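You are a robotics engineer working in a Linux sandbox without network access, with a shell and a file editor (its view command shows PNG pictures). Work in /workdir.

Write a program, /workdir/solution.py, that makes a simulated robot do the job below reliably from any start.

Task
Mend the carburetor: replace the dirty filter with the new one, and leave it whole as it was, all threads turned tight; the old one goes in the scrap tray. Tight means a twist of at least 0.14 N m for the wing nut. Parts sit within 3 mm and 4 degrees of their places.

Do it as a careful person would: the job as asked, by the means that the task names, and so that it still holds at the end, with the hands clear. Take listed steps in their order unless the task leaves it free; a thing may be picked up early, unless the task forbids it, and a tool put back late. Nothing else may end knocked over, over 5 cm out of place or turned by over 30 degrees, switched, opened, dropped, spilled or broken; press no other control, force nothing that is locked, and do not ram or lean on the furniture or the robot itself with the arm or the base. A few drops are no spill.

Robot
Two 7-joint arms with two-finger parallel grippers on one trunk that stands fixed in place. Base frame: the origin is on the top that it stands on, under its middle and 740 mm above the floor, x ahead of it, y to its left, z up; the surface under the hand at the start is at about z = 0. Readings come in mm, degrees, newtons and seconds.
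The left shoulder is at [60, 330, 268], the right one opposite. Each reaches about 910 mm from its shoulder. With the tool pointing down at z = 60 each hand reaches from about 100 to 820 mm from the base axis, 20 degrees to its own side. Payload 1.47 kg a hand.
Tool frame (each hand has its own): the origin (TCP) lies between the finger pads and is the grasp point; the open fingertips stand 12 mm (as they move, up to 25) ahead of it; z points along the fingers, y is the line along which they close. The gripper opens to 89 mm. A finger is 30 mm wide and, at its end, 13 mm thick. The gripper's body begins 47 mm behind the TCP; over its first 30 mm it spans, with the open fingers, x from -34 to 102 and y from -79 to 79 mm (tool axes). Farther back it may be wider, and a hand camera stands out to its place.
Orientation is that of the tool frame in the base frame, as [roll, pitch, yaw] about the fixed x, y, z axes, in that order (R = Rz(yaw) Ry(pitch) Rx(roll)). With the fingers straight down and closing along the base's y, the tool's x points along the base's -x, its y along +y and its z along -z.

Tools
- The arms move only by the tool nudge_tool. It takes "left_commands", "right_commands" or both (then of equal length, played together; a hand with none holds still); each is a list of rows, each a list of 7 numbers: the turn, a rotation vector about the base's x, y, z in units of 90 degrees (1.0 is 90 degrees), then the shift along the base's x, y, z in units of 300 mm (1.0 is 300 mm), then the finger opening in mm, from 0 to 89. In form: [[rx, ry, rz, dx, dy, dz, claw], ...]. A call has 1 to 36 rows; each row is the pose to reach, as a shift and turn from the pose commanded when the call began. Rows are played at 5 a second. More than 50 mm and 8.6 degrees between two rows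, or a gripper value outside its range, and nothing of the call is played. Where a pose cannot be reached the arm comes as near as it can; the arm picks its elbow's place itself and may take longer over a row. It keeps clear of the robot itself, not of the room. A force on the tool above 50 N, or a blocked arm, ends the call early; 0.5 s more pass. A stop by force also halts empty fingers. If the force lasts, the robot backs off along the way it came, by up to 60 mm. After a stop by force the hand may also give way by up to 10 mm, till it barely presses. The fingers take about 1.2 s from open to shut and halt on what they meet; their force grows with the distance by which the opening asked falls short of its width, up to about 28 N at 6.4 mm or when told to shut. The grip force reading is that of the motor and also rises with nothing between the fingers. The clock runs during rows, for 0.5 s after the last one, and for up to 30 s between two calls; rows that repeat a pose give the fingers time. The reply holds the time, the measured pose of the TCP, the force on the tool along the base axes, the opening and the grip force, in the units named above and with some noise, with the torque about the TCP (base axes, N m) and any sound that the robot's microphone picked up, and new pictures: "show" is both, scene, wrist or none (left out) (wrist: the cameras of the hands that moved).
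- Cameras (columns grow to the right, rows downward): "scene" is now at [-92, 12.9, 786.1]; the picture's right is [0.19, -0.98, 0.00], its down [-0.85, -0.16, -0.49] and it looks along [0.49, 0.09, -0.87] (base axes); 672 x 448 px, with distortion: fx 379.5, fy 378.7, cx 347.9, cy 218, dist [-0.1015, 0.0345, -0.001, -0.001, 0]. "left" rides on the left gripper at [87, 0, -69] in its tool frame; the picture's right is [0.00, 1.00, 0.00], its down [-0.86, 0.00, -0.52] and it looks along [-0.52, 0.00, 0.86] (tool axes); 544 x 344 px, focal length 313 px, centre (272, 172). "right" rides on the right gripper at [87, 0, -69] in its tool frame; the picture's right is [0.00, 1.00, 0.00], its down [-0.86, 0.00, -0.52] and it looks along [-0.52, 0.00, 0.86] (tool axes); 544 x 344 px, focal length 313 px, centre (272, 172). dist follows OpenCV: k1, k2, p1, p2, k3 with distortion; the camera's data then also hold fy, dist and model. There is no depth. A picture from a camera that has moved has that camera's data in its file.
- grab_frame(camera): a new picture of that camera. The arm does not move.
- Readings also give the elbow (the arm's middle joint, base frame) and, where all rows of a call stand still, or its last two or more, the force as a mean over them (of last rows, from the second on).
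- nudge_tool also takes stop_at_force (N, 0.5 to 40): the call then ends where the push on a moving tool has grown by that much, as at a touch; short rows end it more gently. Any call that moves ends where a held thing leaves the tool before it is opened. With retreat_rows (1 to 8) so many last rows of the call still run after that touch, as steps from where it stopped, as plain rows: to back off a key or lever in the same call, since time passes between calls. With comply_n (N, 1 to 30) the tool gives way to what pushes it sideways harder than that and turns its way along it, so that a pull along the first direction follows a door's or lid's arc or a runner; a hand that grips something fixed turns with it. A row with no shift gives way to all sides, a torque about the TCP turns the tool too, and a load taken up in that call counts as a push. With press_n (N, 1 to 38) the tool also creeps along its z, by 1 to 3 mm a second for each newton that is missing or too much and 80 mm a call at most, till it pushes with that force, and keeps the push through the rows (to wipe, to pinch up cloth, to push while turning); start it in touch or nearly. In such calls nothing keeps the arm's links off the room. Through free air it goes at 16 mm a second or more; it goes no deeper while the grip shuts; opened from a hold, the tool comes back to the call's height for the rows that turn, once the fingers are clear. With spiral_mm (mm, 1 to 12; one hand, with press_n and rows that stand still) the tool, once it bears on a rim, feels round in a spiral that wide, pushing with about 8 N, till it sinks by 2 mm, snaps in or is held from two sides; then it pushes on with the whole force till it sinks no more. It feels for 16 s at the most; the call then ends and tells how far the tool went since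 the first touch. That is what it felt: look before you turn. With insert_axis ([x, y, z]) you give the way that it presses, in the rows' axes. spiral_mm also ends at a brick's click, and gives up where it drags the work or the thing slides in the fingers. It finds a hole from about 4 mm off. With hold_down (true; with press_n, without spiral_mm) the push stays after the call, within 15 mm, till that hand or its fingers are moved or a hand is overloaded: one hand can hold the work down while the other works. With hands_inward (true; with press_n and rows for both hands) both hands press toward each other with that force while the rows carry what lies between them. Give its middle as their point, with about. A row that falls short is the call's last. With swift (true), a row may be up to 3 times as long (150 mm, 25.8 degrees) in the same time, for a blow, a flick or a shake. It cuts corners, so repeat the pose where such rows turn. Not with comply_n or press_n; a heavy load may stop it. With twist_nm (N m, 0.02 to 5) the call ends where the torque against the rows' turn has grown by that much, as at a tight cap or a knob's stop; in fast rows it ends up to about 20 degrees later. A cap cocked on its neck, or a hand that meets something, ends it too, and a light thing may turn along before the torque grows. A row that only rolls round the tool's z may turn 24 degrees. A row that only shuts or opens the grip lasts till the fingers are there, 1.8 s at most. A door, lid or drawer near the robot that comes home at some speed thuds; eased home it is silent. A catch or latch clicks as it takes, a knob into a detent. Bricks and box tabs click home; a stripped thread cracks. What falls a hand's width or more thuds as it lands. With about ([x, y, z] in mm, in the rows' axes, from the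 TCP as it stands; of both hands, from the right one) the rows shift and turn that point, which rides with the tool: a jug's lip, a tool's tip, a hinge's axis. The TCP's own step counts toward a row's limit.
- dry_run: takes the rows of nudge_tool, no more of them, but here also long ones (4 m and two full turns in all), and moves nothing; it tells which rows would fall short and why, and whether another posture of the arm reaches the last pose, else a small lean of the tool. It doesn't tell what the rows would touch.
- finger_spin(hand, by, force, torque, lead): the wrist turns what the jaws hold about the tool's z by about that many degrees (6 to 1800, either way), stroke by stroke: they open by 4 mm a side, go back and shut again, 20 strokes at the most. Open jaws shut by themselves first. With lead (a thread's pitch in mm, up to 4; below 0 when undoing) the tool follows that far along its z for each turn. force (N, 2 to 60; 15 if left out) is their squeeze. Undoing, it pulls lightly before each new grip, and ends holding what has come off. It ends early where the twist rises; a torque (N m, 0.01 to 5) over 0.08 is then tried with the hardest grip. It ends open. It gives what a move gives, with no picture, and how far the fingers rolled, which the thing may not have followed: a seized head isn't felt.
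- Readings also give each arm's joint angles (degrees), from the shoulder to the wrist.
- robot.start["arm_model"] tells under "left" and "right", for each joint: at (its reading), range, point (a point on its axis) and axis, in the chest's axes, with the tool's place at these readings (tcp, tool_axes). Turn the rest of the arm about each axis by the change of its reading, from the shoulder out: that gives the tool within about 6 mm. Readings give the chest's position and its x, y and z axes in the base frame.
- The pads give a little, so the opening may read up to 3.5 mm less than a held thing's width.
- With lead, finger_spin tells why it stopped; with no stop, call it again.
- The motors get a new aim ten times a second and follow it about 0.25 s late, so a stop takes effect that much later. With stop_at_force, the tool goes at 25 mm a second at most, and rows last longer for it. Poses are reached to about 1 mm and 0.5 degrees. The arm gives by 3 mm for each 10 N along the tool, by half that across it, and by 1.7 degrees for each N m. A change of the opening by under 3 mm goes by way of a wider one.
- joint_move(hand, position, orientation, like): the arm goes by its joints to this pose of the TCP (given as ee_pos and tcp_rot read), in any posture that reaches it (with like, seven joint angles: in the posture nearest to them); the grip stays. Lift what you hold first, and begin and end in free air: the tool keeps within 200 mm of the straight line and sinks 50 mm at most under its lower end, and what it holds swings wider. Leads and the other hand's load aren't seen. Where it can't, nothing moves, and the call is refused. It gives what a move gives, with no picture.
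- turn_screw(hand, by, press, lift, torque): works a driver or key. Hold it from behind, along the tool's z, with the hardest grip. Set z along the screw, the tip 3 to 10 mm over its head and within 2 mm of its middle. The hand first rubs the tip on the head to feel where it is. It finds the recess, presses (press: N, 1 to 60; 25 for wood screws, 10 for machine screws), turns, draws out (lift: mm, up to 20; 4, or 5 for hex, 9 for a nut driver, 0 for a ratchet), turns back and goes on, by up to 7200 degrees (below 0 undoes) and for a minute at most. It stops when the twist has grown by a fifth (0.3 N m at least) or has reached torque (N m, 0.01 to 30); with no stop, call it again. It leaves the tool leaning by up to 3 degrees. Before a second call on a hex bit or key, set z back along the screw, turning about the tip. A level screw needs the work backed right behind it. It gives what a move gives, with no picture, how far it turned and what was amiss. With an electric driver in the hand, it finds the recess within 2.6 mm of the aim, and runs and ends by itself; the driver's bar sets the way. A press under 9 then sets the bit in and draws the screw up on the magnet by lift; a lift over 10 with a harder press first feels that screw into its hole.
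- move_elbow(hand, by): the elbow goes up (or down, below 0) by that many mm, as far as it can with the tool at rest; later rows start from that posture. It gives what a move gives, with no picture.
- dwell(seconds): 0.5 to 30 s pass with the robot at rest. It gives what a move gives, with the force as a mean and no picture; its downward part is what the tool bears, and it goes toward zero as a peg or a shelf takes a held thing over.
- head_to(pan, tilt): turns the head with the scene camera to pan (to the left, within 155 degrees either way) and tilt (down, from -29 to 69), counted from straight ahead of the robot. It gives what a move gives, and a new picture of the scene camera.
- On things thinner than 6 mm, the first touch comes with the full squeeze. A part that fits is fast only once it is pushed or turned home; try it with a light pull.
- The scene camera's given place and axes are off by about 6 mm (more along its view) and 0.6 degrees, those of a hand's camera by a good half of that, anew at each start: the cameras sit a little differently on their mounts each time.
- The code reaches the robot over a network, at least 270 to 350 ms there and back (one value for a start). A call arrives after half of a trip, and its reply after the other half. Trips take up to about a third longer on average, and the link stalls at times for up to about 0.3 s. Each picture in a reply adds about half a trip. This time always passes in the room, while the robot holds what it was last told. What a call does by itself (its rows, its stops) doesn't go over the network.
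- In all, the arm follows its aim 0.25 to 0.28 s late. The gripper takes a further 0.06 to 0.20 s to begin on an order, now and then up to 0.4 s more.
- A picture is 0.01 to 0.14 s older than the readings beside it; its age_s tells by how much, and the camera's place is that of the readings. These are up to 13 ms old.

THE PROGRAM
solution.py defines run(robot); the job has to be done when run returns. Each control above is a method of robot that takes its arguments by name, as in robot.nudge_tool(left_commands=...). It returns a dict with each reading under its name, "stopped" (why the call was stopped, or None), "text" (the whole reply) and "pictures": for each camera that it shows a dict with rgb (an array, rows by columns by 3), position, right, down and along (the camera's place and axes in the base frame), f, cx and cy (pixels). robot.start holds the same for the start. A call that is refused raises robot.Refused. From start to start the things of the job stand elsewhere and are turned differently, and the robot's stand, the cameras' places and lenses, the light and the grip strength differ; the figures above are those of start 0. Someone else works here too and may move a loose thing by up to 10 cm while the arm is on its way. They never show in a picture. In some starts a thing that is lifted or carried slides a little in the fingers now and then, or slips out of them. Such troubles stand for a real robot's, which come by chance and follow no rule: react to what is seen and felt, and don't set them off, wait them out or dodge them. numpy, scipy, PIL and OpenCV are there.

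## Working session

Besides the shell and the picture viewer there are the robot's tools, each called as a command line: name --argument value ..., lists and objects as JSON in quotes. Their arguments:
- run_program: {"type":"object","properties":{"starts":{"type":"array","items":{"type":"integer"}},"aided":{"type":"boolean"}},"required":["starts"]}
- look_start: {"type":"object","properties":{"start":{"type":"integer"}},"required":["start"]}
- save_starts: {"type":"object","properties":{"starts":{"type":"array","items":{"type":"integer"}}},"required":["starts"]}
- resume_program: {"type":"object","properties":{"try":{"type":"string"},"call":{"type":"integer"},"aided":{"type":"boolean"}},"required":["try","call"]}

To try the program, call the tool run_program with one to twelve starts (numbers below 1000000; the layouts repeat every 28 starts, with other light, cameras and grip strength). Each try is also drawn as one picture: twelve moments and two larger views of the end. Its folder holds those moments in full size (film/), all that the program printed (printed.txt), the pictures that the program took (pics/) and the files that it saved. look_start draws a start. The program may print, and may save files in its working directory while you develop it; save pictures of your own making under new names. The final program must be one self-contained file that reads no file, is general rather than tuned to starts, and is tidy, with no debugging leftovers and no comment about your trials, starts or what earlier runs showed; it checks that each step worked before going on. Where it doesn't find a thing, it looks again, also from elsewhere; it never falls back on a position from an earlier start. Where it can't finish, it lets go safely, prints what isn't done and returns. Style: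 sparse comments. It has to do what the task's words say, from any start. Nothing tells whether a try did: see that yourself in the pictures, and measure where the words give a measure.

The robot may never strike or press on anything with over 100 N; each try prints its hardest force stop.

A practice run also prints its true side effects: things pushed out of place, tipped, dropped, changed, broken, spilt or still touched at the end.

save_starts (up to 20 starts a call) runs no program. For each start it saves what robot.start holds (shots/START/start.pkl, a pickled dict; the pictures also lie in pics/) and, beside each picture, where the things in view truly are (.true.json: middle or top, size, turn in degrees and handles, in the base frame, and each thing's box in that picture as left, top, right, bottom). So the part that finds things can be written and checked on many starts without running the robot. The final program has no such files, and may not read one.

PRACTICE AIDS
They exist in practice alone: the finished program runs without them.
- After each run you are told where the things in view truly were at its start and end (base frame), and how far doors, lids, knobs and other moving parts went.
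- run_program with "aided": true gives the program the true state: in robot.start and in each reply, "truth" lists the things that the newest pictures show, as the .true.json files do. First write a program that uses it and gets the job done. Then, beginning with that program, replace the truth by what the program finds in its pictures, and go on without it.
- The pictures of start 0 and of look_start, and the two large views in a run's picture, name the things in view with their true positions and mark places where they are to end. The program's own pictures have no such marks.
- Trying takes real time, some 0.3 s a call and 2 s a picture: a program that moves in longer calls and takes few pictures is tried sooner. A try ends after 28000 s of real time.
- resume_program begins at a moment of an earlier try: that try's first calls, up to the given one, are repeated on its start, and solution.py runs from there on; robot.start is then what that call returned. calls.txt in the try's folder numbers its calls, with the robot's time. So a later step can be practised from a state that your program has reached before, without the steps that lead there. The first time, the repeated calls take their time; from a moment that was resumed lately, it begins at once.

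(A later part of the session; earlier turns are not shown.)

View /workdir/dev/m0.png

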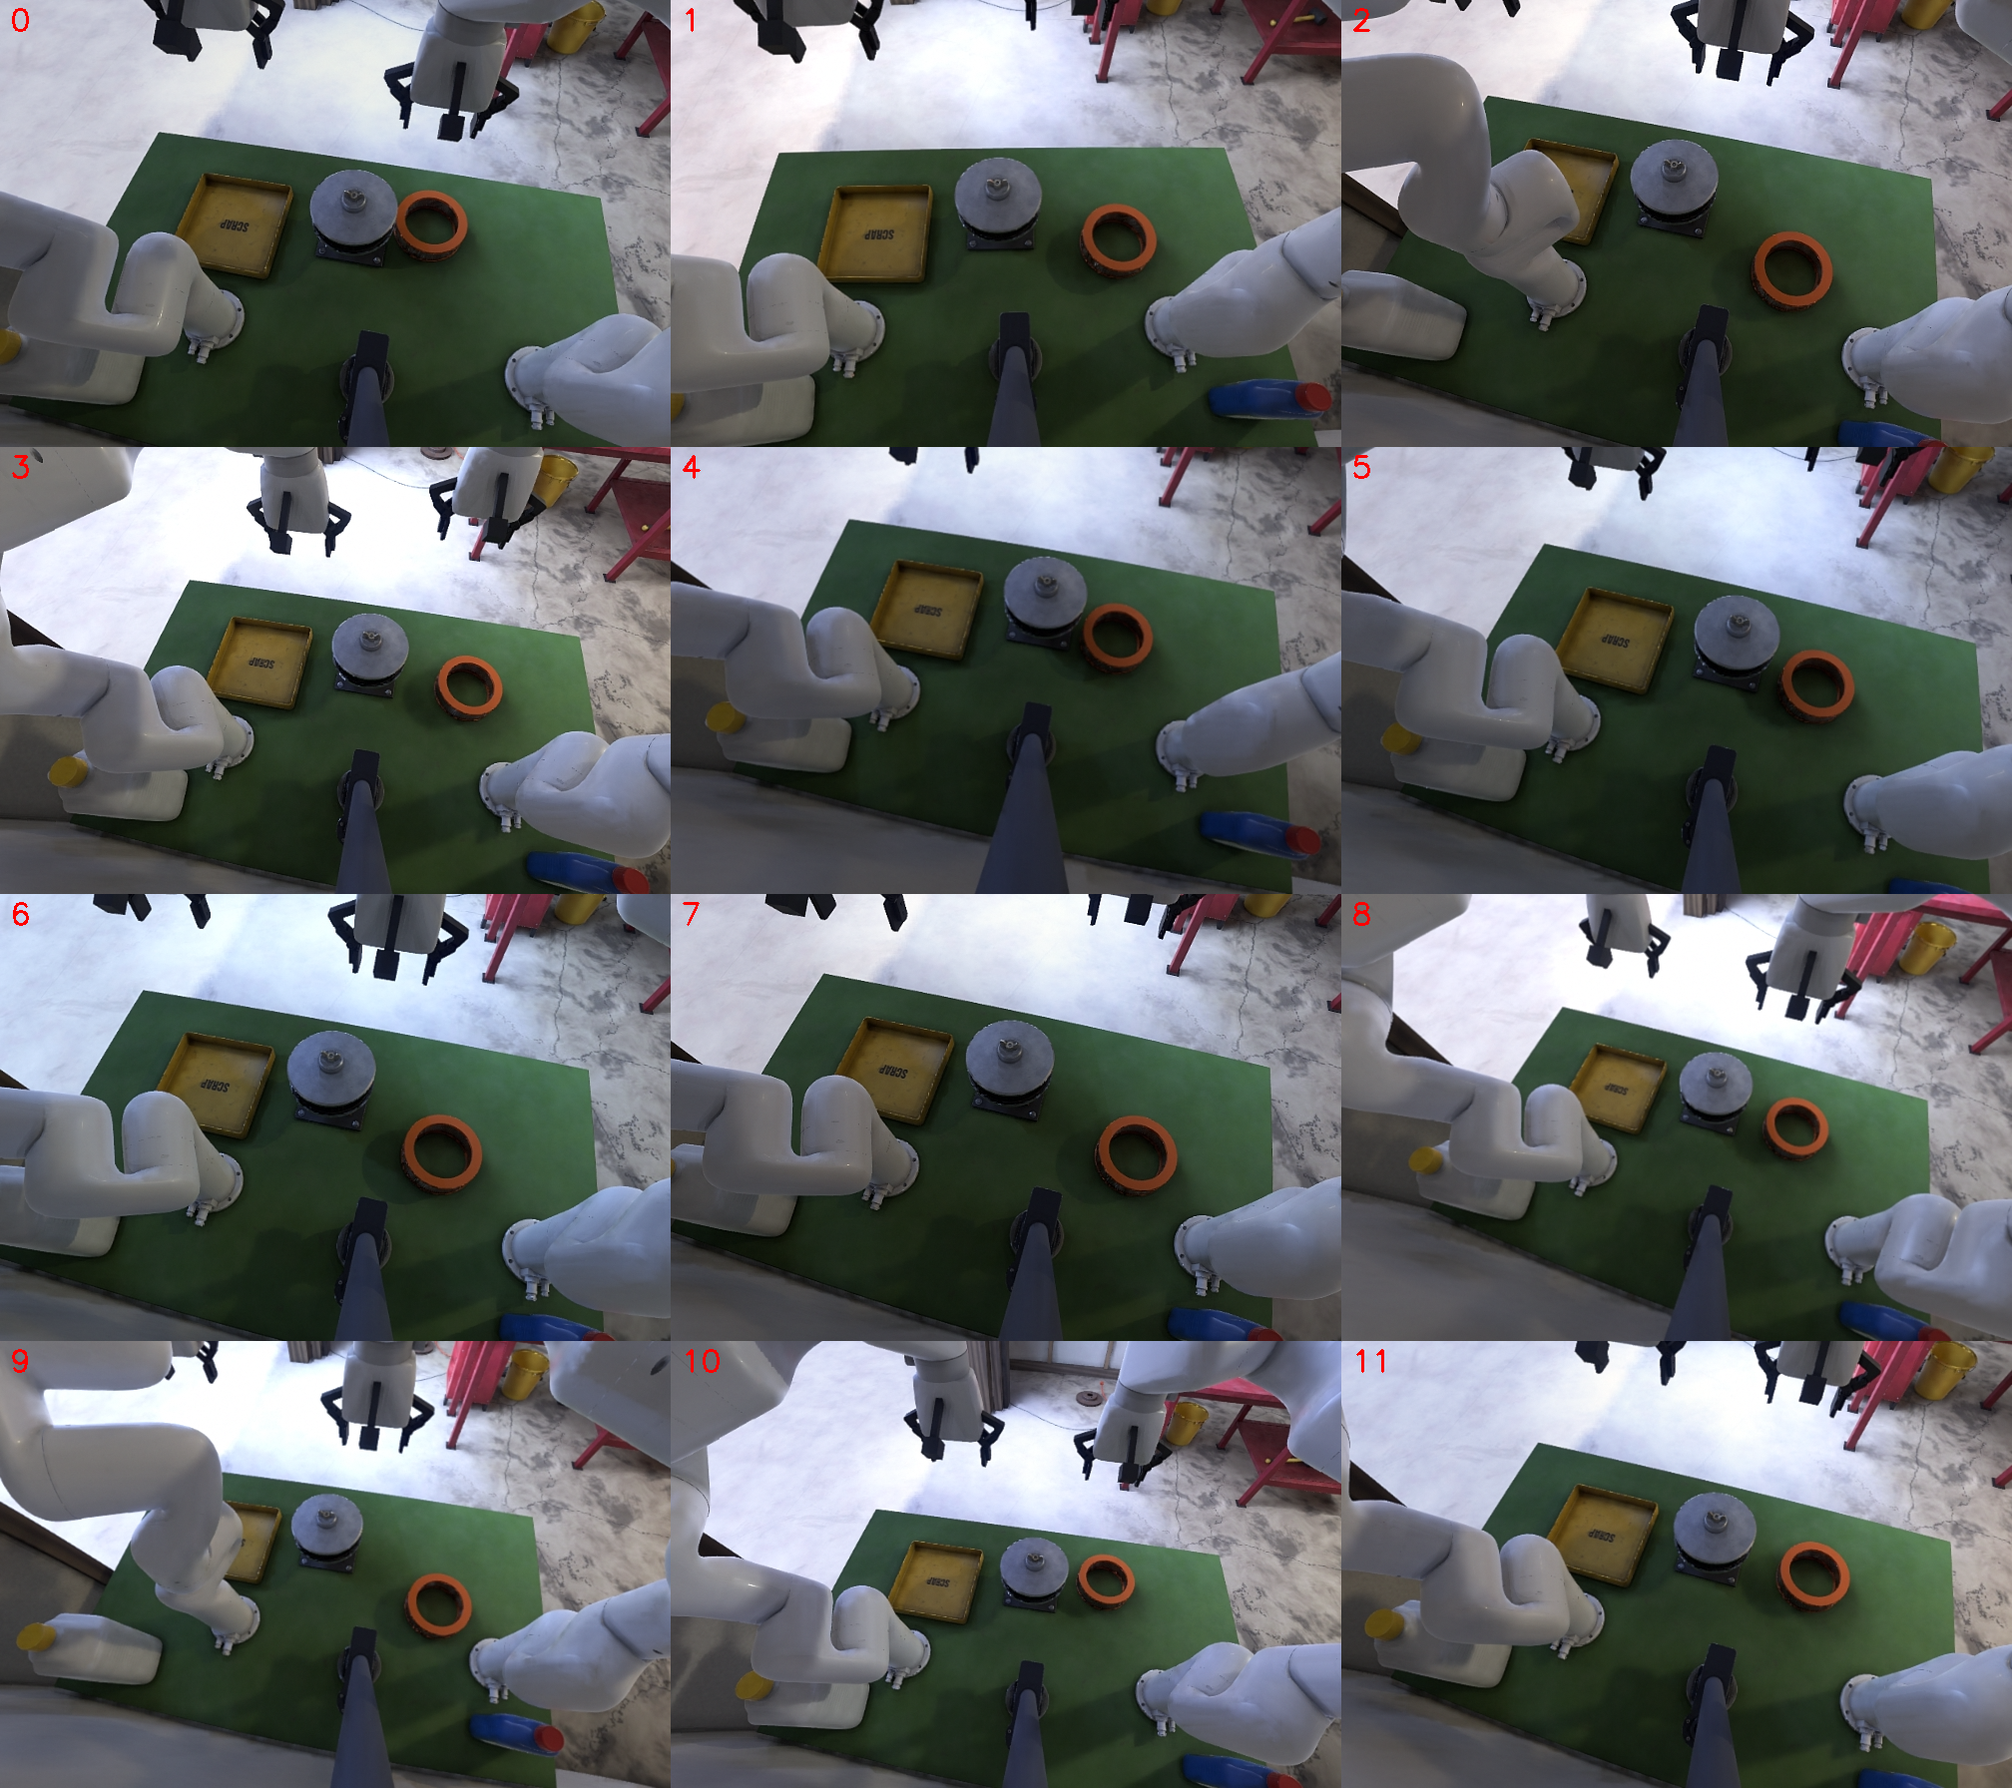

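```bash
cd /workdir; cat > dev/lib0.py <<'EOF'
import math, pickle
import numpy as np, cv2
from scipy.spatial.transform import Rotation as Rot

DOWN = np.diag([-1.0, 1.0, -1.0])
def rz(d): return Rot.from_euler('z', d, degrees=True).as_matrix()
def ry(d): return Rot.from_euler('y', d, degrees=True).as_matrix()
def rx(d): return Rot.from_euler('x', d, degrees=True).as_matrix()
CAM_P = np.array([87.0, 0, -69.0])
CAM_R = np.array([[0, 1, 0], [-0.856, 0, -0.517], [-0.517, 0, 0.856]]).T

class Hand:
    def __init__(s, robot, side):
        s.robot, s.side = robot, side
        s.take(robot.start)
        s.claw = 89.0 if s.width > 85 else 0.0
    def take(s, r):
        s.r = r
        s.p = np.array(r[s.side + '_ee_pos'], float)
        s.R = Rot.from_euler('xyz', r[s.side + '_tcp_rot'], degrees=True).as_matrix()
        s.width = r[s.side + '_gripper_width']
        s.force = np.array(r[s.side + '_force'])
        s.moment = np.array(r[s.side + '_moment'])
        return r
    def rows(s, p, R, claw, step=40.0, turn=8.0, hold=0):
        d = np.asarray(p, float) - s.p
        w = Rot.from_matrix(R @ s.R.T).as_rotvec(degrees=True)
        n = max(1, math.ceil(np.linalg.norm(d) / step), math.ceil(np.linalg.norm(w) / turn))
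        rows = [[*(w * k / n / 90), *(d * k / n / 300), claw] for k in range(1, n + 1)]
        return [[float(x) for x in r] for r in rows + [rows[-1]] * hold]
    def go(s, p=None, R=None, claw=None, step=40.0, turn=8.0, hold=0, **kw):
        p = s.p if p is None else p
        R = s.R if R is None else R
        if claw is not None: s.claw = claw
        rows = s.rows(p, R, s.claw, step, turn, hold)
        r = s.take(s.robot.nudge_tool(**{s.side + '_commands': rows}, **kw))
        print(s.side, 'go', np.round(p, 1), '->', s.p, r[s.side + '_tcp_rot'], 'w', s.width, 'F', s.force, 'M', s.moment, 'stop', r['stopped'], 't', r['t'])
        return r
    def snap(s, name):
        r = s.robot.grab_frame(camera=s.side)
        pic = r['pictures'][s.side]
        pickle.dump(pic, open(name + '.pkl', 'wb'))
        cv2.imwrite(name + '.png', pic['rgb'][:, :, ::-1])
        return pic
    def aim(s, target, R, dist):
        along = R @ CAM_R[:, 2]
        return np.asarray(target) - dist * along - R @ CAM_P
EOF
cat dev/lib0.py > solution.py; cat >> solution.py <<'EOF'

def run(robot):
    L, Rr = Hand(robot, 'left'), Hand(robot, 'right')
    c = np.array([300., 30., 0.])
    L.go([330, 380, 450], DOWN)
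    h = Rr
    h.go([300, 30, 330], DOWN); h.snap('a_top330')
    r = h.go([300, 30, 240], DOWN); h.snap('a_top240')
    print(r['text'])
    h.go([300, 30, 215], DOWN); h.snap('a_top215')
    h.go([300, 30, 300], DOWN)
    R = rz(90) @ ry(-30) @ DOWN
    p = h.aim(c + [0, 0, 150], R, 260)
    print(robot.dry_run(right_commands=h.rows(p, R, 89))['text'])
    h.go(p + [0, 0, 60], R); h.go(p, R); h.snap('a_side30')
    R = rz(90) @ ry(-55) @ DOWN
    p = h.aim(c + [0, 0, 160], R, 280)
    print(robot.dry_run(right_commands=h.rows(p, R, 89))['text'])
    h.go(p, R); h.snap('a_side55')
    p = h.aim(c + [0, 0, 175], R, 190)
    h.go(p, R); h.snap('a_side55near')
    h.go([300, -150, 330], rz(45) @ DOWN)
    h.go([249, -228, 200], DOWN); h.snap('a_new')
EOF
```

```text
(no output)
```

run_program --starts '[1]' --aided true

```text
start 1: the program ran to its end; ended at 25 s after 20 calls; force stops 0; side effects: none; picture: runs/004_start1/film.png
truly, at the start (base frame, mm): new filter middle [249.0, -228.0, 25.0], turned -10.0 degrees; air cleaner top middle [300.0, 30.0, 159.0], turned 90.0 degrees; wing nut middle [300.0, 30.0, 184.0], turned 90.0 degrees; dirty filter middle [300.0, 30.0, 123.0], turned 90.0 degrees; air scrap top [280.0, 310.0, 4.0], turned 90.0 degrees
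truly, at the end (base frame, mm): new filter middle [249.0, -228.0, 25.0], turned -10.0 degrees; air cleaner top middle [300.0, 30.0, 159.0], turned 90.0 degrees; wing nut middle [300.0, 30.0, 184.0], turned 90.0 degrees; dirty filter middle [300.0, 30.0, 123.0], turned 90.0 degrees; air scrap top [280.0, 310.0, 4.0], turned 90.0 degrees; coolant bottle middle [-90.0, -430.0, 113.0], turned 84.0 degrees
left go [330 380 450] -> [331.4 379.  448.7] [-179.9, -0.1, 179.9] w 88.6 F [ 0.2 -1.   0.3] M [-0.01 -0.01  0.01] stop None t 1.7
right go [300  30 330] -> [299.6  34.6 327.8] [-179.9, 0.0, 180.0] w 88.7 F [0.8 1.4 0.1] M [-0.02  0.02  0.03] stop None t 3.9
right go [300  30 240] -> [300.2  26.3 238.9] [-179.9, 0.0, 180.0] w 88.7 F [-0.1 -0.1 -0.2] M [-0.01 -0.05  0.01] stop None t 5.8
t: 5.8
left_ee_pos: [331.5, 378.5, 449.0]
left_tcp_rot: [-180.0, 0.0, 180.0]
left_force: [0.0, 0.2, -0.6]
left_moment: [-0.01, 0.01, -0.01]
left_gripper_width: 88.6
left_gripper_force: 0.0
left_joint angles: [63.6, -49.8, -33.3, 107.4, -27.4, 114.6, -151.6]
left_elbow: [0.2, 518.4, 492.1]
right_ee_pos: [300.2, 26.3, 238.9]
right_tcp_rot: [-179.9, 0.0, 180.0]
right_force: [-0.1, -0.1, -0.2]
right_moment: [-0.01, -0.05, 0.01]
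right_gripper_width: 88.7
right_gripper_force: 0.1
right_joint angles: [40.8, -8.1, 14.5, 123.7, 2.3, 64.3, -125.8]
right_elbow: [58.9, -315.8, 565.2]
right joints allow a turn about the tool's z of: [300.0, -50.0]
chest position: [-0.0, 0.1, 267.9]
chest axes: [[1.0, 0.0, 0.0], [0.0, 1.0, 0.0], [0.0, 0.0, 1.0]]
head pan, tilt: [-0.8, 61.9]
right go [300  30 215] -> [300.   28.7 215.1] [180.0, 0.0, 180.0] w 88.7 F [-0.3  0.   0.3] M [ 0.05  0.02 -0.02] stop None t 7.5
right go [300  30 300] -> [301.2  28.8 302.7] [180.0, 0.0, 179.9] w 88.7 F [-0.5  0.1 -0.7] M [ 0.02  0.   -0.01] stop None t 9.5
every row is in reach
right go [300.  -87.8 319.3] -> [298.7 -85.8 319.4] [179.7, 29.9, -90.0] w 88.7 F [ 0.  -0.6 -0.8] M [-0.01  0.    0.03] stop None t 13.9
right go [300.  -87.8 259.3] -> [302.2 -88.6 257.8] [-179.7, 30.2, -89.7] w 88.7 F [-0.5  0.1 -0.5] M [0.02 0.02 0.02] stop None t 15.9
right hand would fall short: row 1, 2, 3, 4 (row 1: joint 2, 7 at its end (1 is at the shoulder); short by 12.0 mm and 4.0 degrees; another posture of the arm reaches the last pose)
right go [ 300.  -142.9  210.6] -> [300.9 -92.5 254.5] [179.8, 32.3, -90.4] w 88.7 F [0.5 0.6 0.2] M [ 0.03 -0.02 -0.02] stop None t 17.8
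right go [300.  -53.1 219.5] -> [299.7 -89.8 253.7] [179.8, 32.8, -90.4] w 88.7 F [-1.   0.1  0.2] M [0.01 0.05 0.  ] stop None t 19.4
right go [ 300 -150  330] -> [ 301.7 -151.2  330.9] [-179.9, 0.1, -135.1] w 88.7 F [ 1.  -0.8 -0.4] M [0.03 0.04 0.01] stop None t 22.2
right go [ 249 -228  200] -> [ 245.8 -225.8  199.3] [-180.0, 0.0, 180.0] w 88.7 F [-0.5 -0.4  0.3] M [ 0.03 -0.04  0.04] stop None t 24.2
```

```bash
cd /workdir; ls runs/004_start1 runs/004_start1/*/; cat runs/004_start1/calls.txt; cat > dev/mont.py <<'EOF'
import sys,cv2,numpy as np,os
out=sys.argv[1]; cols=int(sys.argv[2]); sc=float(sys.argv[3]); fs=sys.argv[4:]
ims=[]
for f in fs:
    im=cv2.imread(f)
    im=cv2.resize(im,None,fx=sc,fy=sc,interpolation=cv2.INTER_CUBIC if sc>1 else cv2.INTER_AREA)
    cv2.putText(im,'/'.join(f.split('/')[-3:])[-40:],(5,15),0,0.45,(0,255,255),1)
    ims.append(im)
H=max(i.shape[0] for i in ims);W=max(i.shape[1] for i in ims)
ims=[cv2.copyMakeBorder(i,0,H-i.shape[0],0,W-i.shape[1],0) for i in ims]
while len(ims)%cols: ims.append(np.zeros_like(ims[0]))
cv2.imwrite(out,np.vstack([np.hstack(ims[r:r+cols]) for r in range(0,len(ims),cols)]))
EOF
D=$(dirname $(find runs/004_start1 -name a_top330.png)); python3 dev/mont.py dev/v.png 2 1.7 $D/a_top330.png $D/a_top240.png $D/a_top215.png $D/a_side30.png $D/a_side55.png $D/a_new.png
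```

```text
runs/004_start1:
a_new.pkl
a_new.png
a_side30.pkl
a_side30.png
a_side55.pkl
a_side55.png
a_side55near.pkl
a_side55near.png
a_top215.pkl
a_top215.png
a_top240.pkl
a_top240.png
a_top330.pkl
a_top330.png
calls.txt
film
film.png
pics
printed.txt
solution.py

runs/004_start1/film/:
00_0s.png
01_0s.png
02_6s.png
03_6s.png
04_6s.png
05_14s.png
06_14s.png
07_20s.png
08_20s.png
09_20s.png
10_25s.png
11_25s.png

runs/004_start1/pics/:
000_left.json
000_left.png
000_right.json
000_right.png
000_scene.json
000_scene.png
003_right.json
003_right.png
006_right.json
006_right.png
008_right.json
008_right.png
014_right.json
014_right.png
017_right.json
017_right.png
020_right.json
020_right.png
023_right.json
023_right.png
1 1.7 s nudge_tool
2 3.9 s nudge_tool
3 4.2 s grab_frame
4 5.8 s nudge_tool
5 6.2 s grab_frame
6 7.5 s nudge_tool
7 7.9 s grab_frame
8 9.5 s nudge_tool
9 9.9 s dry_run
10 13.9 s nudge_tool
11 15.9 s nudge_tool
12 16.2 s grab_frame
13 16.8 s dry_run
14 17.8 s nudge_tool
15 18.2 s grab_frame
16 19.4 s nudge_tool
17 19.8 s grab_frame
18 22.2 s nudge_tool
19 24.2 s nudge_tool
20 24.6 s grab_frame
```

View /workdir/dev/v.png

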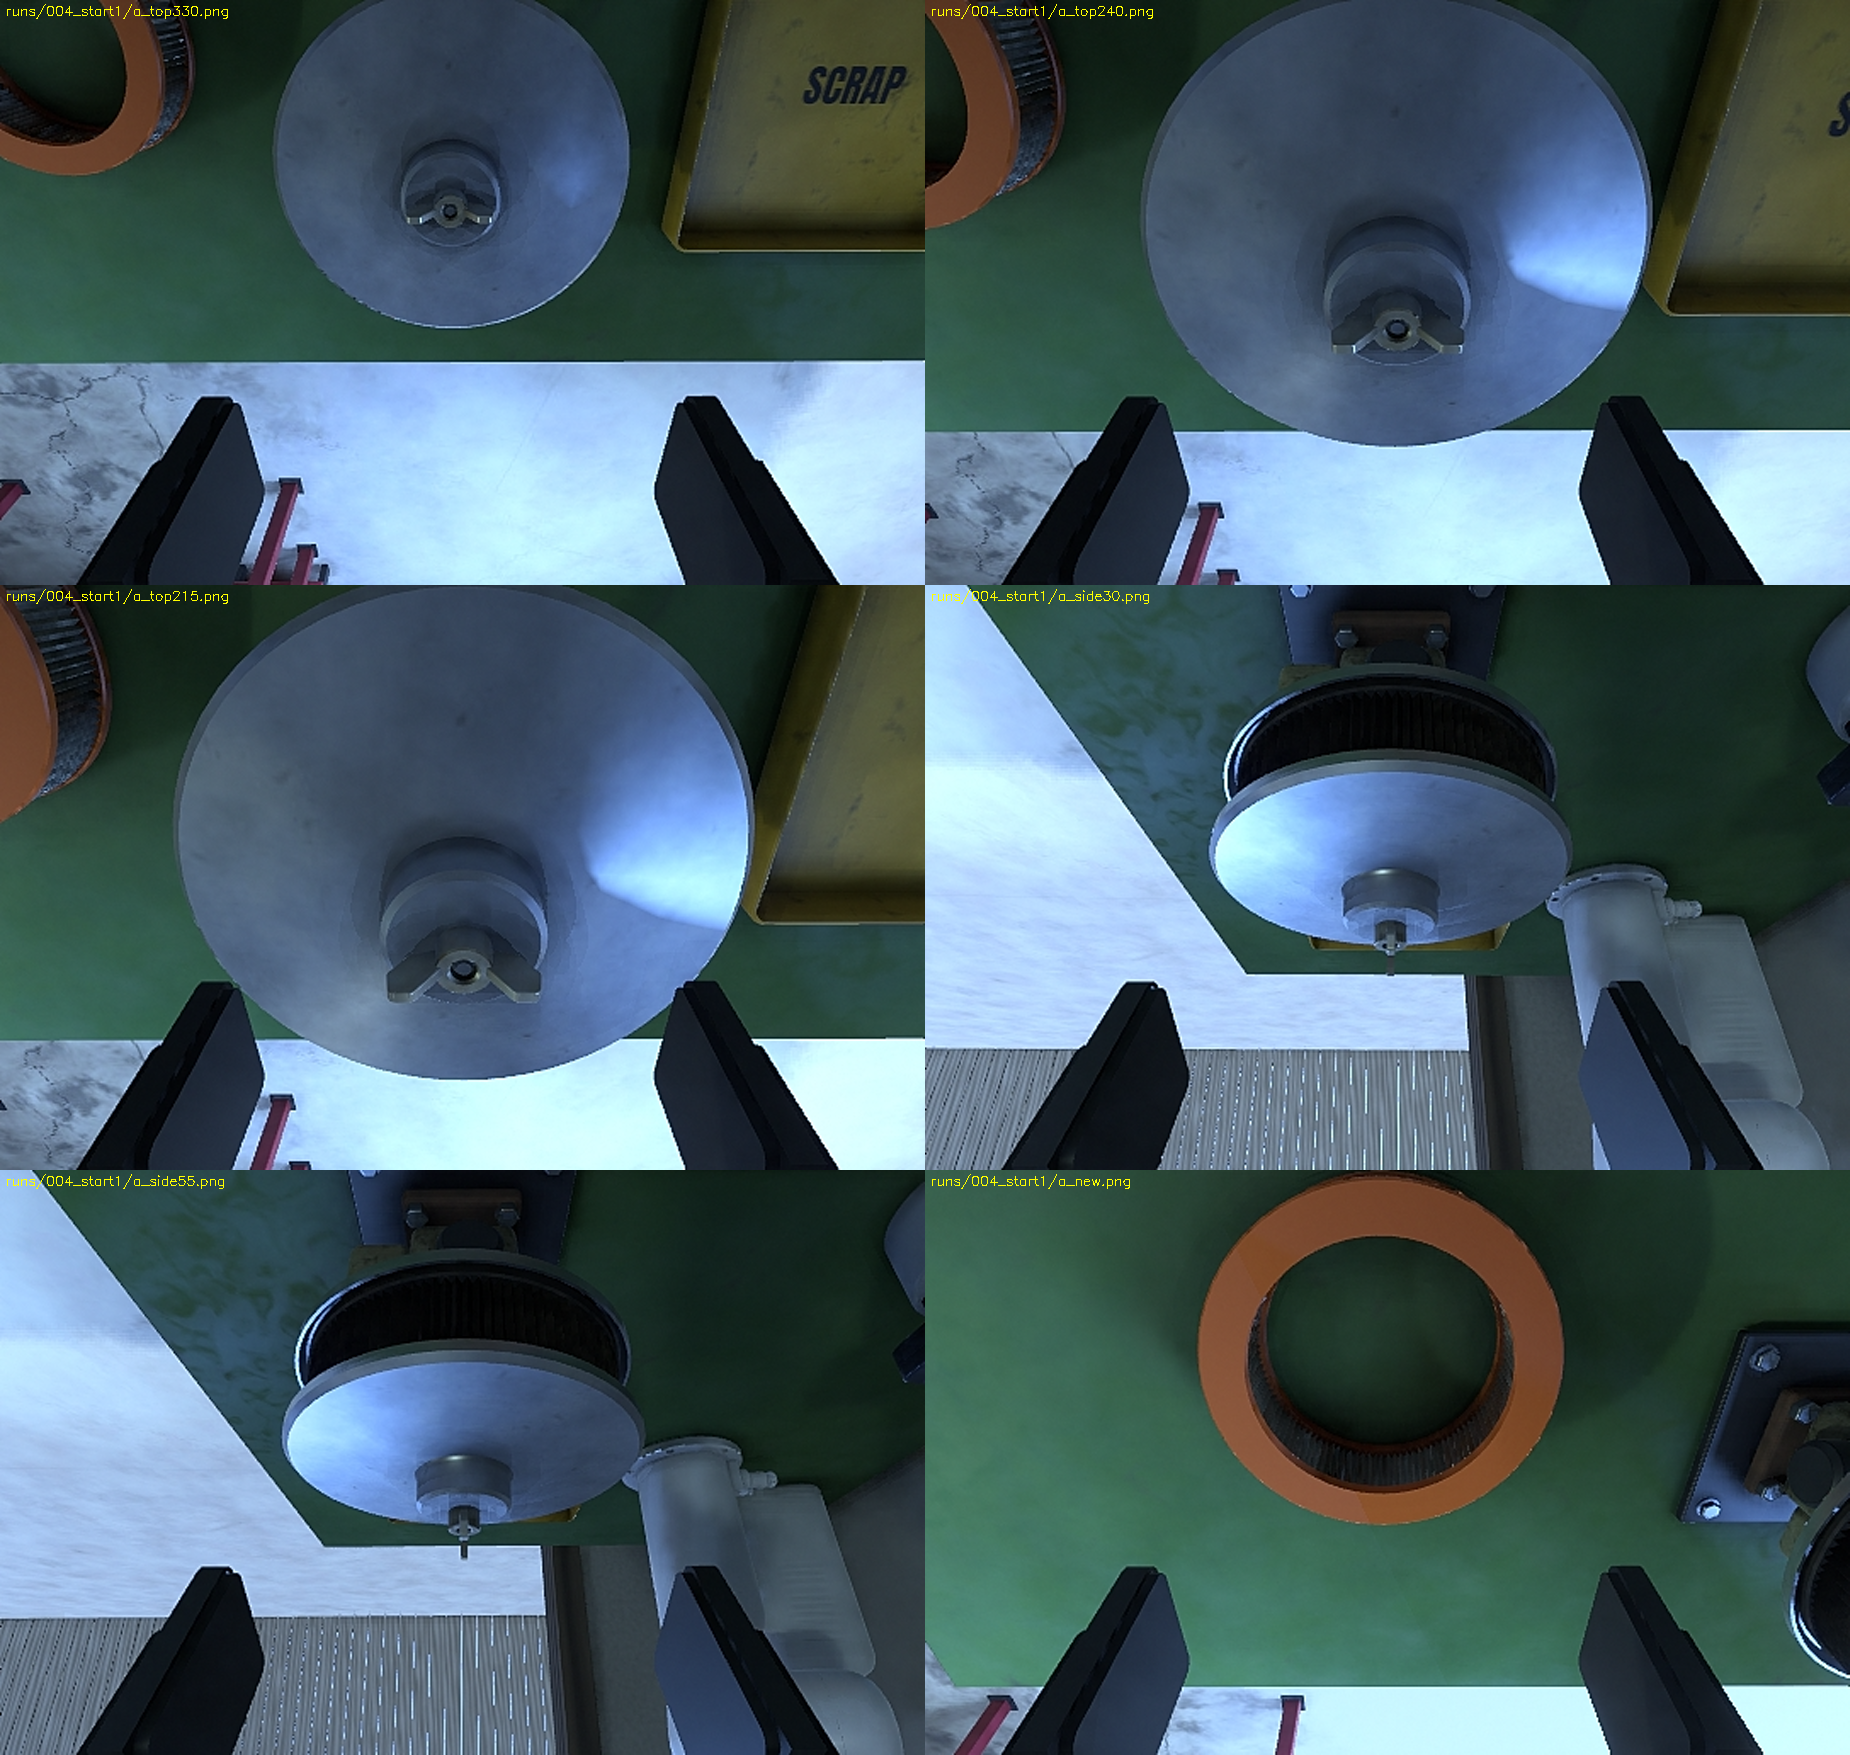

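```bash
cd /workdir; cat > dev/lib0.py <<'EOF'
import math, pickle
import numpy as np, cv2
from scipy.spatial.transform import Rotation as Rot

DOWN = np.diag([-1.0, 1.0, -1.0])
def rz(d): return Rot.from_euler('z', d, degrees=True).as_matrix()
def ry(d): return Rot.from_euler('y', d, degrees=True).as_matrix()
def rx(d): return Rot.from_euler('x', d, degrees=True).as_matrix()
CAM_P = np.array([87.0, 0, -69.0])
CAM_R = np.array([[0, 1, 0], [-0.856, 0, -0.517], [-0.517, 0, 0.856]]).T
def Y(a): return rz(a) @ DOWN

class Hand:
    def __init__(s, robot, side):
        s.robot, s.side = robot, side
        s.take(robot.start)
        s.claw = 89.0 if s.width > 85 else 0.0
    def take(s, r):
        s.r = r
        s.p = np.array(r[s.side + '_ee_pos'], float)
        s.R = Rot.from_euler('xyz', r[s.side + '_tcp_rot'], degrees=True).as_matrix()
        s.width = r[s.side + '_gripper_width']
        s.force = np.array(r[s.side + '_force'])
        s.moment = np.array(r[s.side + '_moment'])
        return r
    def log(s, what):
        r = s.r
        print(s.side[0], what, '->', s.p.tolist(), r[s.side + '_tcp_rot'], 'w', s.width, r[s.side + '_gripper_force'], 'F', s.force.tolist(), 'M', s.moment.tolist(), 'j7', r[s.side + '_joint angles'][6], 'stop', r['stopped'], 't', r['t'])
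        std = ('t:', 'left_', 'right_', 'chest', 'head', 'right joints', 'left joints', 'pictures')
        for l in r['text'].split('\n'):
            if not l.startswith(std): print('     >>', l)
    def rows(s, p, R, claw, step=30.0, turn=8.0, hold=2):
        d = np.asarray(p, float) - s.p
        w = Rot.from_matrix(R @ s.R.T).as_rotvec(degrees=True)
        n = max(1, math.ceil(np.linalg.norm(d) / step), math.ceil(np.linalg.norm(w) / turn))
        rows = [[*(w * k / n / 90), *(d * k / n / 300), claw] for k in range(1, n + 1)]
        return [[float(x) for x in r] for r in rows + [rows[-1]] * hold]
    def go(s, p=None, R=None, claw=None, step=30.0, turn=8.0, hold=2, **kw):
        p = s.p if p is None else p
        R = s.R if R is None else R
        if claw is not None: s.claw = claw
        rows = s.rows(p, R, s.claw, step, turn, hold)
        r = s.take(s.robot.nudge_tool(**{s.side + '_commands': rows}, **kw))
        s.log(f'go {np.round(p, 1).tolist()} {kw if kw else ""}')
        return r
    def grip(s, claw):
        s.claw = claw
        r = s.take(s.robot.nudge_tool(**{s.side + '_commands': [[0, 0, 0, 0, 0, 0, claw]] * 3}))
        s.log(f'grip {claw}')
        return r
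    def roll(s, deg, dz=0, step=15, hold=2, **kw):
        n = max(1, math.ceil(abs(deg) / step))
        rows = [[0, 0, deg * k / n / 90, 0, 0, dz * k / n / 300, s.claw] for k in range(1, n + 1)]
        r = s.take(s.robot.nudge_tool(**{s.side + '_commands': rows + [rows[-1]] * hold}, **kw))
        s.log(f'roll {deg} {dz} {kw if kw else ""}')
        return r
    def snap(s, name):
        r = s.robot.grab_frame(camera=s.side)
        pic = r['pictures'][s.side]
        pickle.dump(dict(pic, p=s.p, R=s.R, truth=r.get('truth')), open(name + '.pkl', 'wb'))
        cv2.imwrite(name + '.png', pic['rgb'][:, :, ::-1])
        if r.get('truth'): print('   truth', name, [(t['name'], t.get('centre'), t.get('yaw'), t.get('tilt')) for t in (r['truth'] if isinstance(r['truth'], list) else r['truth']['things']) if 'centre' in t])
        return pic
    def aim(s, target, R, dist):
        along = R @ CAM_R[:, 2]
        return np.asarray(target) - dist * along - R @ CAM_P
EOF
cat dev/lib0.py > solution.py; cat >> solution.py <<'EOF'

def run(robot):
    L, h = Hand(robot, 'left'), Hand(robot, 'right')
    c = np.array([300., 30., 0.])
    L.go([330, 380, 450], DOWN)
    h.go([300, 30, 260], Y(-90), claw=40); h.go([300, 30, 260], Y(-90))
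    h.go([300, 30, 202], Y(-90)); h.go([300, 30, 202], Y(-90))
    h.snap('b0')
    h.grip(0)
    h.snap('b1')
    r = h.take(robot.finger_spin(hand='right', by=-360, lead=-1.0, force=20)); h.log('spin')
    print({k: v for k, v in r.items() if k not in ('pictures', 'text')})
    h.snap('b2')
    r = h.take(robot.finger_spin(hand='right', by=-1800, lead=-1.0, force=20)); h.log('spin')
    h.snap('b3')
    r = h.take(robot.finger_spin(hand='right', by=-1800, lead=-1.0, force=20)); h.log('spin')
    h.snap('b4')
EOF
```

```text
(no output)
```

run_program --starts '[1]' --aided true

```text
start 1: the program ran to its end; ended at 207 s after 14 calls; force stops 0; side effects: none; picture: runs/005_start1/film.png
truly, at the start (base frame, mm): new filter middle [249.0, -228.0, 25.0], turned -10.0 degrees; air cleaner top middle [300.0, 30.0, 159.0], turned 90.0 degrees; wing nut middle [300.0, 30.0, 184.0], turned 90.0 degrees; dirty filter middle [300.0, 30.0, 123.0], turned 90.0 degrees; air scrap top [280.0, 310.0, 4.0], turned 90.0 degrees
truly, at the end (base frame, mm): new filter middle [249.0, -228.0, 25.0], turned -10.0 degrees; air cleaner top middle [300.0, 30.0, 159.0], turned 90.0 degrees; wing nut middle [300.0, 30.0, 185.0], turned 26.0 degrees; dirty filter middle [300.0, 30.0, 123.0], turned 90.0 degrees; air scrap top [280.0, 310.0, 4.0], turned 90.0 degrees; scrap tray middle [280.0, 310.0, 18.0], turned 90.0 degrees
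.6], 'left_elbow': [-1.7, 517.8, 490.7], 'right_ee_pos': [300.1, 30.2, 203.0], 'right_tcp_rot': [179.7, 0.1, -43.5], 'right_force': [0.0, -0.3, -1.0], 'right_mean force': [-0.09, -0.03, -0.04], 'right_moment': [-0.01, 0.0, -0.01], 'right_gripper_width': 42.7, 'right_gripper_force': 0.0, 'right_joint angles': [24.7, -6.0, 30.8, 126.9, 3.7, 58.6, 96.9], 'right_elbow': [63.3, -298.9, 561.9], 'chest position': [-0.0, 0.1, 267.9], 'chest axes': [[1.0, 0.0, 0.0], [0.0, 1.0, 0.0], [0.0, 0.0, 1.0]], 'head pan, tilt': [-0.8, 61.9], 'fingers rolled': -156.0, 'strokes': 6, 'truth': [{'name': 'new filter', 'centre': [249.0, -228.0, 25.0], 'size': [158.0, 158.0, 50.0], 'yaw': -10.0, 'tilt': 0, 'foot_top_z': [0.0, 50.0]}, {'name': 'air cleaner top', 'centre': [300.0, 30.0, 159.0], 'size': [172.0, 172.0, 31.0], 'yaw': 90.0, 'tilt': 0, 'foot_top_z': [143.0, 174.0]}, {'name': 'wing nut', 'centre': [300.0, 30.0, 184.0], 'size': [38.0, 14.0, 19.0], 'yaw': 134.0, 'tilt': 0, 'foot_top_z': [174.0, 193.0]}, {'name': 'dirty filter', 'centre': [300.0, 30.0, 123.0], 'size': [158.0, 158.0, 50.0], 'yaw': 90.0, 'tilt': 0, 'foot_top_z': [98.0, 148.0]}, {'name': 'air scrap', 'top': [280.0, 310.0, 4.0], 'size': [224.0, 224.0], 'yaw': 90.0}, {'name': 'scrap tray', 'centre': [280.0, 310.0, 18.0], 'size': [230.0, 230.0, 35.0], 'yaw': 90.0, 'tilt': 0, 'foot_top_z': [0.0, 35.0]}]}
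   truth b2 [('new filter', [249.0, -228.0, 25.0], -10.0, 0), ('air cleaner top', [300.0, 30.0, 159.0], 90.0, 0), ('wing nut', [300.0, 30.0, 184.0], 134.0, 0), ('dirty filter', [300.0, 30.0, 123.0], 90.0, 0), ('scrap tray', [280.0, 310.0, 18.0], 90.0, 0)]
r spin -> [299.4, 29.5, 206.4] [179.9, 0.6, -153.0] w 23.6 0.1 F [0.0, -0.3, -0.5] M [0.01, -0.02, 0.02] j7 -152.4 stop None t 140.5
     >> fingers rolled: -970.0
     >> strokes: 6
   truth b3 [('new filter', [249.0, -228.0, 25.0], -10.0, 0), ('air cleaner top', [300.0, 30.0, 159.0], 90.0, 0), ('wing nut', [300.0, 30.0, 185.0], 47.0, 0), ('dirty filter', [300.0, 30.0, 123.0], 90.0, 0), ('scrap tray', [280.0, 310.0, 18.0], 90.0, 0)]
r spin -> [298.5, 29.2, 207.8] [179.8, 0.3, -153.1] w 23.6 0.0 F [-0.8, 0.1, -0.3] M [-0.02, -0.03, 0.04] j7 -152.5 stop None t 206.7
     >> fingers rolled: -720.0
     >> strokes: 5
   truth b4 [('new filter', [249.0, -228.0, 25.0], -10.0, 0), ('air cleaner top', [300.0, 30.0, 159.0], 90.0, 0), ('wing nut', [300.0, 30.0, 185.0], 26.0, 0), ('dirty filter', [300.0, 30.0, 123.0], 90.0, 0), ('scrap tray', [280.0, 310.0, 18.0], 90.0, 0)]
```

```bash
cd /workdir; cut -c1-260 runs/005_start1/printed.txt | grep -v "^{" | head -30; D=runs/005_start1; python3 dev/mont.py dev/v.png 2 1.2 $D/b0.png $D/b1.png $D/b2.png $D/b4.png
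```

```text
l go [330, 380, 450]  -> [328.9, 379.2, 450.3] [-180.0, 0.0, 180.0] w 88.6 0.0 F [0.2, -1.0, 0.3] M [-0.02, -0.01, -0.03] j7 -151.6 stop None t 2.4
r go [300, 30, 260]  -> [300.6, 31.4, 258.7] [180.0, 0.1, 89.9] w 39.8 0.1 F [0.6, 0.1, -0.1] M [-0.01, 0.0, 0.01] j7 -36.3 stop None t 6.0
r go [300, 30, 260]  -> [300.7, 29.6, 260.1] [180.0, 0.1, 89.9] w 39.8 0.0 F [-0.2, 0.5, -0.4] M [0.03, -0.02, 0.02] j7 -36.5 stop None t 7.4
r go [300, 30, 202]  -> [298.2, 28.6, 202.2] [180.0, 0.1, 89.9] w 39.8 0.1 F [0.5, 0.6, 0.3] M [-0.01, 0.02, 0.0] j7 -35.7 stop None t 9.1
r go [300, 30, 202]  -> [301.2, 29.1, 202.7] [180.0, -0.4, 90.4] w 39.8 0.1 F [-0.4, 0.5, 0.7] M [-0.03, 0.03, -0.04] j7 -36.7 stop None t 10.6
   truth b0 [('new filter', [249.0, -228.0, 25.0], -10.0, 0), ('air cleaner top', [300.0, 30.0, 159.0], 90.0, 0), ('wing nut', [300.0, 30.0, 184.0], 90.0, 0), ('dirty filter', [300.0, 30.0, 123.0], 90.0, 0), ('scrap tray', [280.0, 310.0, 18.0], 90.0, 0)]
r grip 0 -> [300.2, 29.1, 202.4] [-179.8, -0.4, 90.5] w 14.3 28.3 F [-3.0, 0.4, 1.0] M [-0.02, 0.03, 0.02] j7 -36.7 stop None t 13.2
   truth b1 [('new filter', [249.0, -228.0, 25.0], -10.0, 0), ('air cleaner top', [300.0, 30.0, 159.0], 90.0, 0), ('wing nut', [300.0, 30.0, 184.0], 90.0, 0), ('dirty filter', [300.0, 30.0, 123.0], 90.0, 0), ('scrap tray', [280.0, 310.0, 18.0], 90.0, 0)]
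r spin -> [300.1, 30.2, 203.0] [179.7, 0.1, -43.5] w 42.7 0.0 F [0.0, -0.3, -1.0] M [-0.01, 0.0, -0.01] j7 96.9 stop it turns too hard, or the strokes slip, at about 0.32 N m t 75.5
     >> fingers rolled: -156.0
     >> strokes: 6
     >> stopped: it turns too hard, or the strokes slip, at about 0.32 N m
   truth b2 [('new filter', [249.0, -228.0, 25.0], -10.0, 0), ('air cleaner top', [300.0, 30.0, 159.0], 90.0, 0), ('wing nut', [300.0, 30.0, 184.0], 134.0, 0), ('dirty filter', [300.0, 30.0, 123.0], 90.0, 0), ('scrap tray', [280.0, 310.0, 18.0], 90.0, 0)]
r spin -> [299.4, 29.5, 206.4] [179.9, 0.6, -153.0] w 23.6 0.1 F [0.0, -0.3, -0.5] M [0.01, -0.02, 0.02] j7 -152.4 stop None t 140.5
     >> fingers rolled: -970.0
     >> strokes: 6
   truth b3 [('new filter', [249.0, -228.0, 25.0], -10.0, 0), ('air cleaner top', [300.0, 30.0, 159.0], 90.0, 0), ('wing nut', [300.0, 30.0, 185.0], 47.0, 0), ('dirty filter', [300.0, 30.0, 123.0], 90.0, 0), ('scrap tray', [280.0, 310.0, 18.0], 90.0, 0)]
r spin -> [298.5, 29.2, 207.8] [179.8, 0.3, -153.1] w 23.6 0.0 F [-0.8, 0.1, -0.3] M [-0.02, -0.03, 0.04] j7 -152.5 stop None t 206.7
     >> fingers rolled: -720.0
     >> strokes: 5
   truth b4 [('new filter', [249.0, -228.0, 25.0], -10.0, 0), ('air cleaner top', [300.0, 30.0, 159.0], 90.0, 0), ('wing nut', [300.0, 30.0, 185.0], 26.0, 0), ('dirty filter', [300.0, 30.0, 123.0], 90.0, 0), ('scrap tray', [280.0, 310.0, 18.0], 90.0, 0)]
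```

View /workdir/dev/v.png

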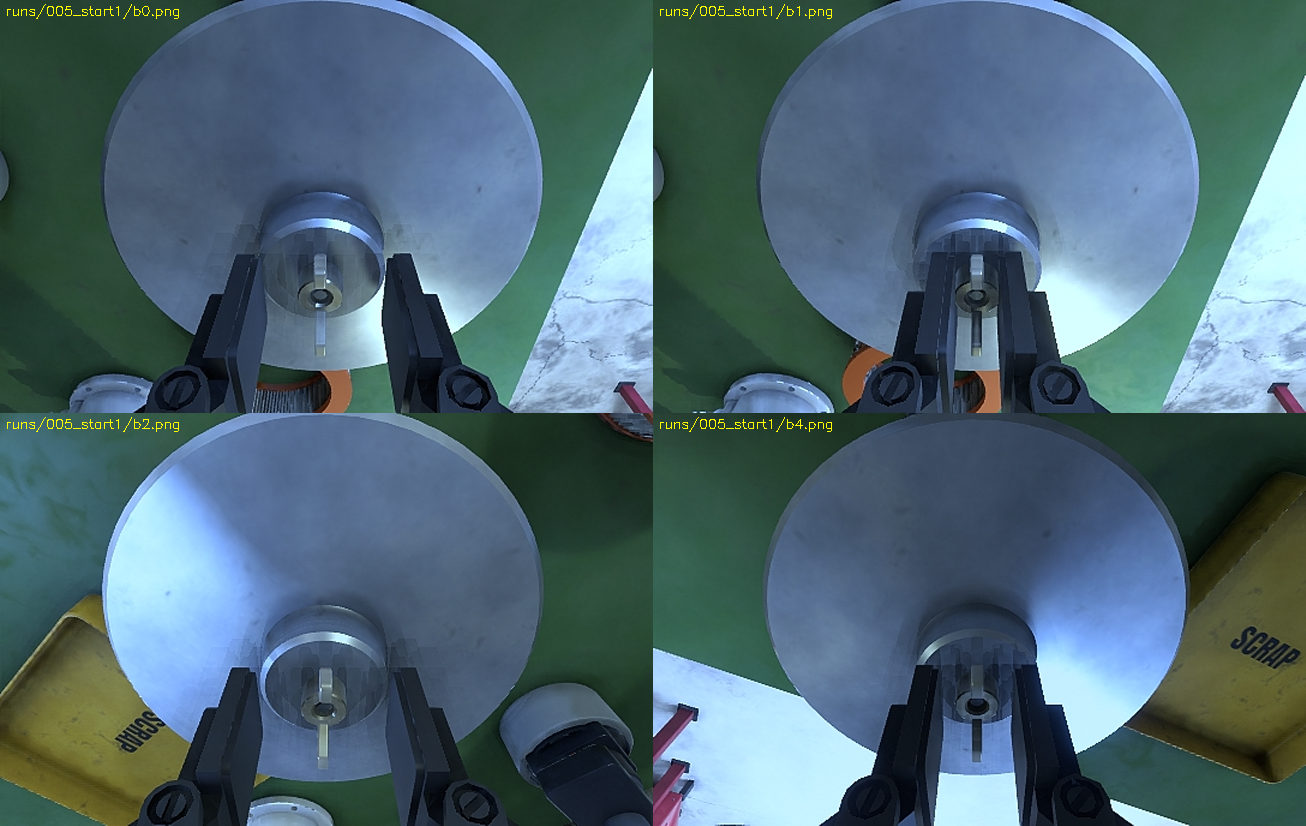

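```bash
cd /workdir; cat dev/lib0.py > solution.py; cat >> solution.py <<'EOF'

def run(robot):
    h = Hand(robot, 'right')
    L = Hand(robot, 'left')
    L.go([330, 380, 450], DOWN)
    cp, cR = h.p.copy(), h.R.copy()
    def go(p, R, hold=0, step=30, turn=8):
        nonlocal cp, cR
        d = np.asarray(p, float) - cp
        w = Rot.from_matrix(R @ cR.T).as_rotvec(degrees=True)
        n = max(1, math.ceil(np.linalg.norm(d) / step), math.ceil(np.linalg.norm(w) / turn))
        rows = [[*map(float, w * k / n / 90), *map(float, d * k / n / 300), 89] for k in range(1, n + 1)]
        h.take(robot.nudge_tool(right_commands=rows + [rows[-1]] * hold))
        cp, cR = np.asarray(p, float), R
        err(f'go {p} hold {hold}')
    def err(w):
        print(w, np.round(h.p - cp, 1), np.round(Rot.from_matrix(h.R @ cR.T).as_rotvec(degrees=True), 2), h.r['t'])
    def dw(n=2):
        for i in range(n):
            h.take(robot.dwell(seconds=0.5)); err('     dwell')
    go([300, 30, 260], Y(-90)); dw(4)
    go([300, 30, 220], Y(-90)); dw(3)
    go([300, 30, 220], Y(-90)); dw(1)
    go([300.5, 30, 220], Y(-90)); dw(1)
    go([301, 30, 220], Y(-90)); dw(1)
    go([301, 30.5, 220], Y(-90)); dw(1)
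    go([301, 31, 220], Y(-90)); dw(1)
    go([300, 30, 220], Y(-90)); dw(1)
    go([300, 30, 220], Y(0), 2, turn=22); dw(2)
    go([300, 30, 220], Y(-170), 2, turn=22); dw(2)
    go([300, 30, 220], Y(-270), 2, turn=22); dw(2)
    go([300, 30, 220], Y(-100), 2, turn=22); dw(2)
    go([300, 30, 320], Y(-100), 2); dw(2)
    go([300, 30, 220], Y(-100), 2, step=10); dw(2)
    go([400, -130, 260], Y(-100), 2); dw(2)
    go([300, 30, 260], Y(-100), 2); dw(2)
    go([300, 30, 220], Y(-100), 2, step=5); dw(2)
EOF
```

```text
(no output)
```

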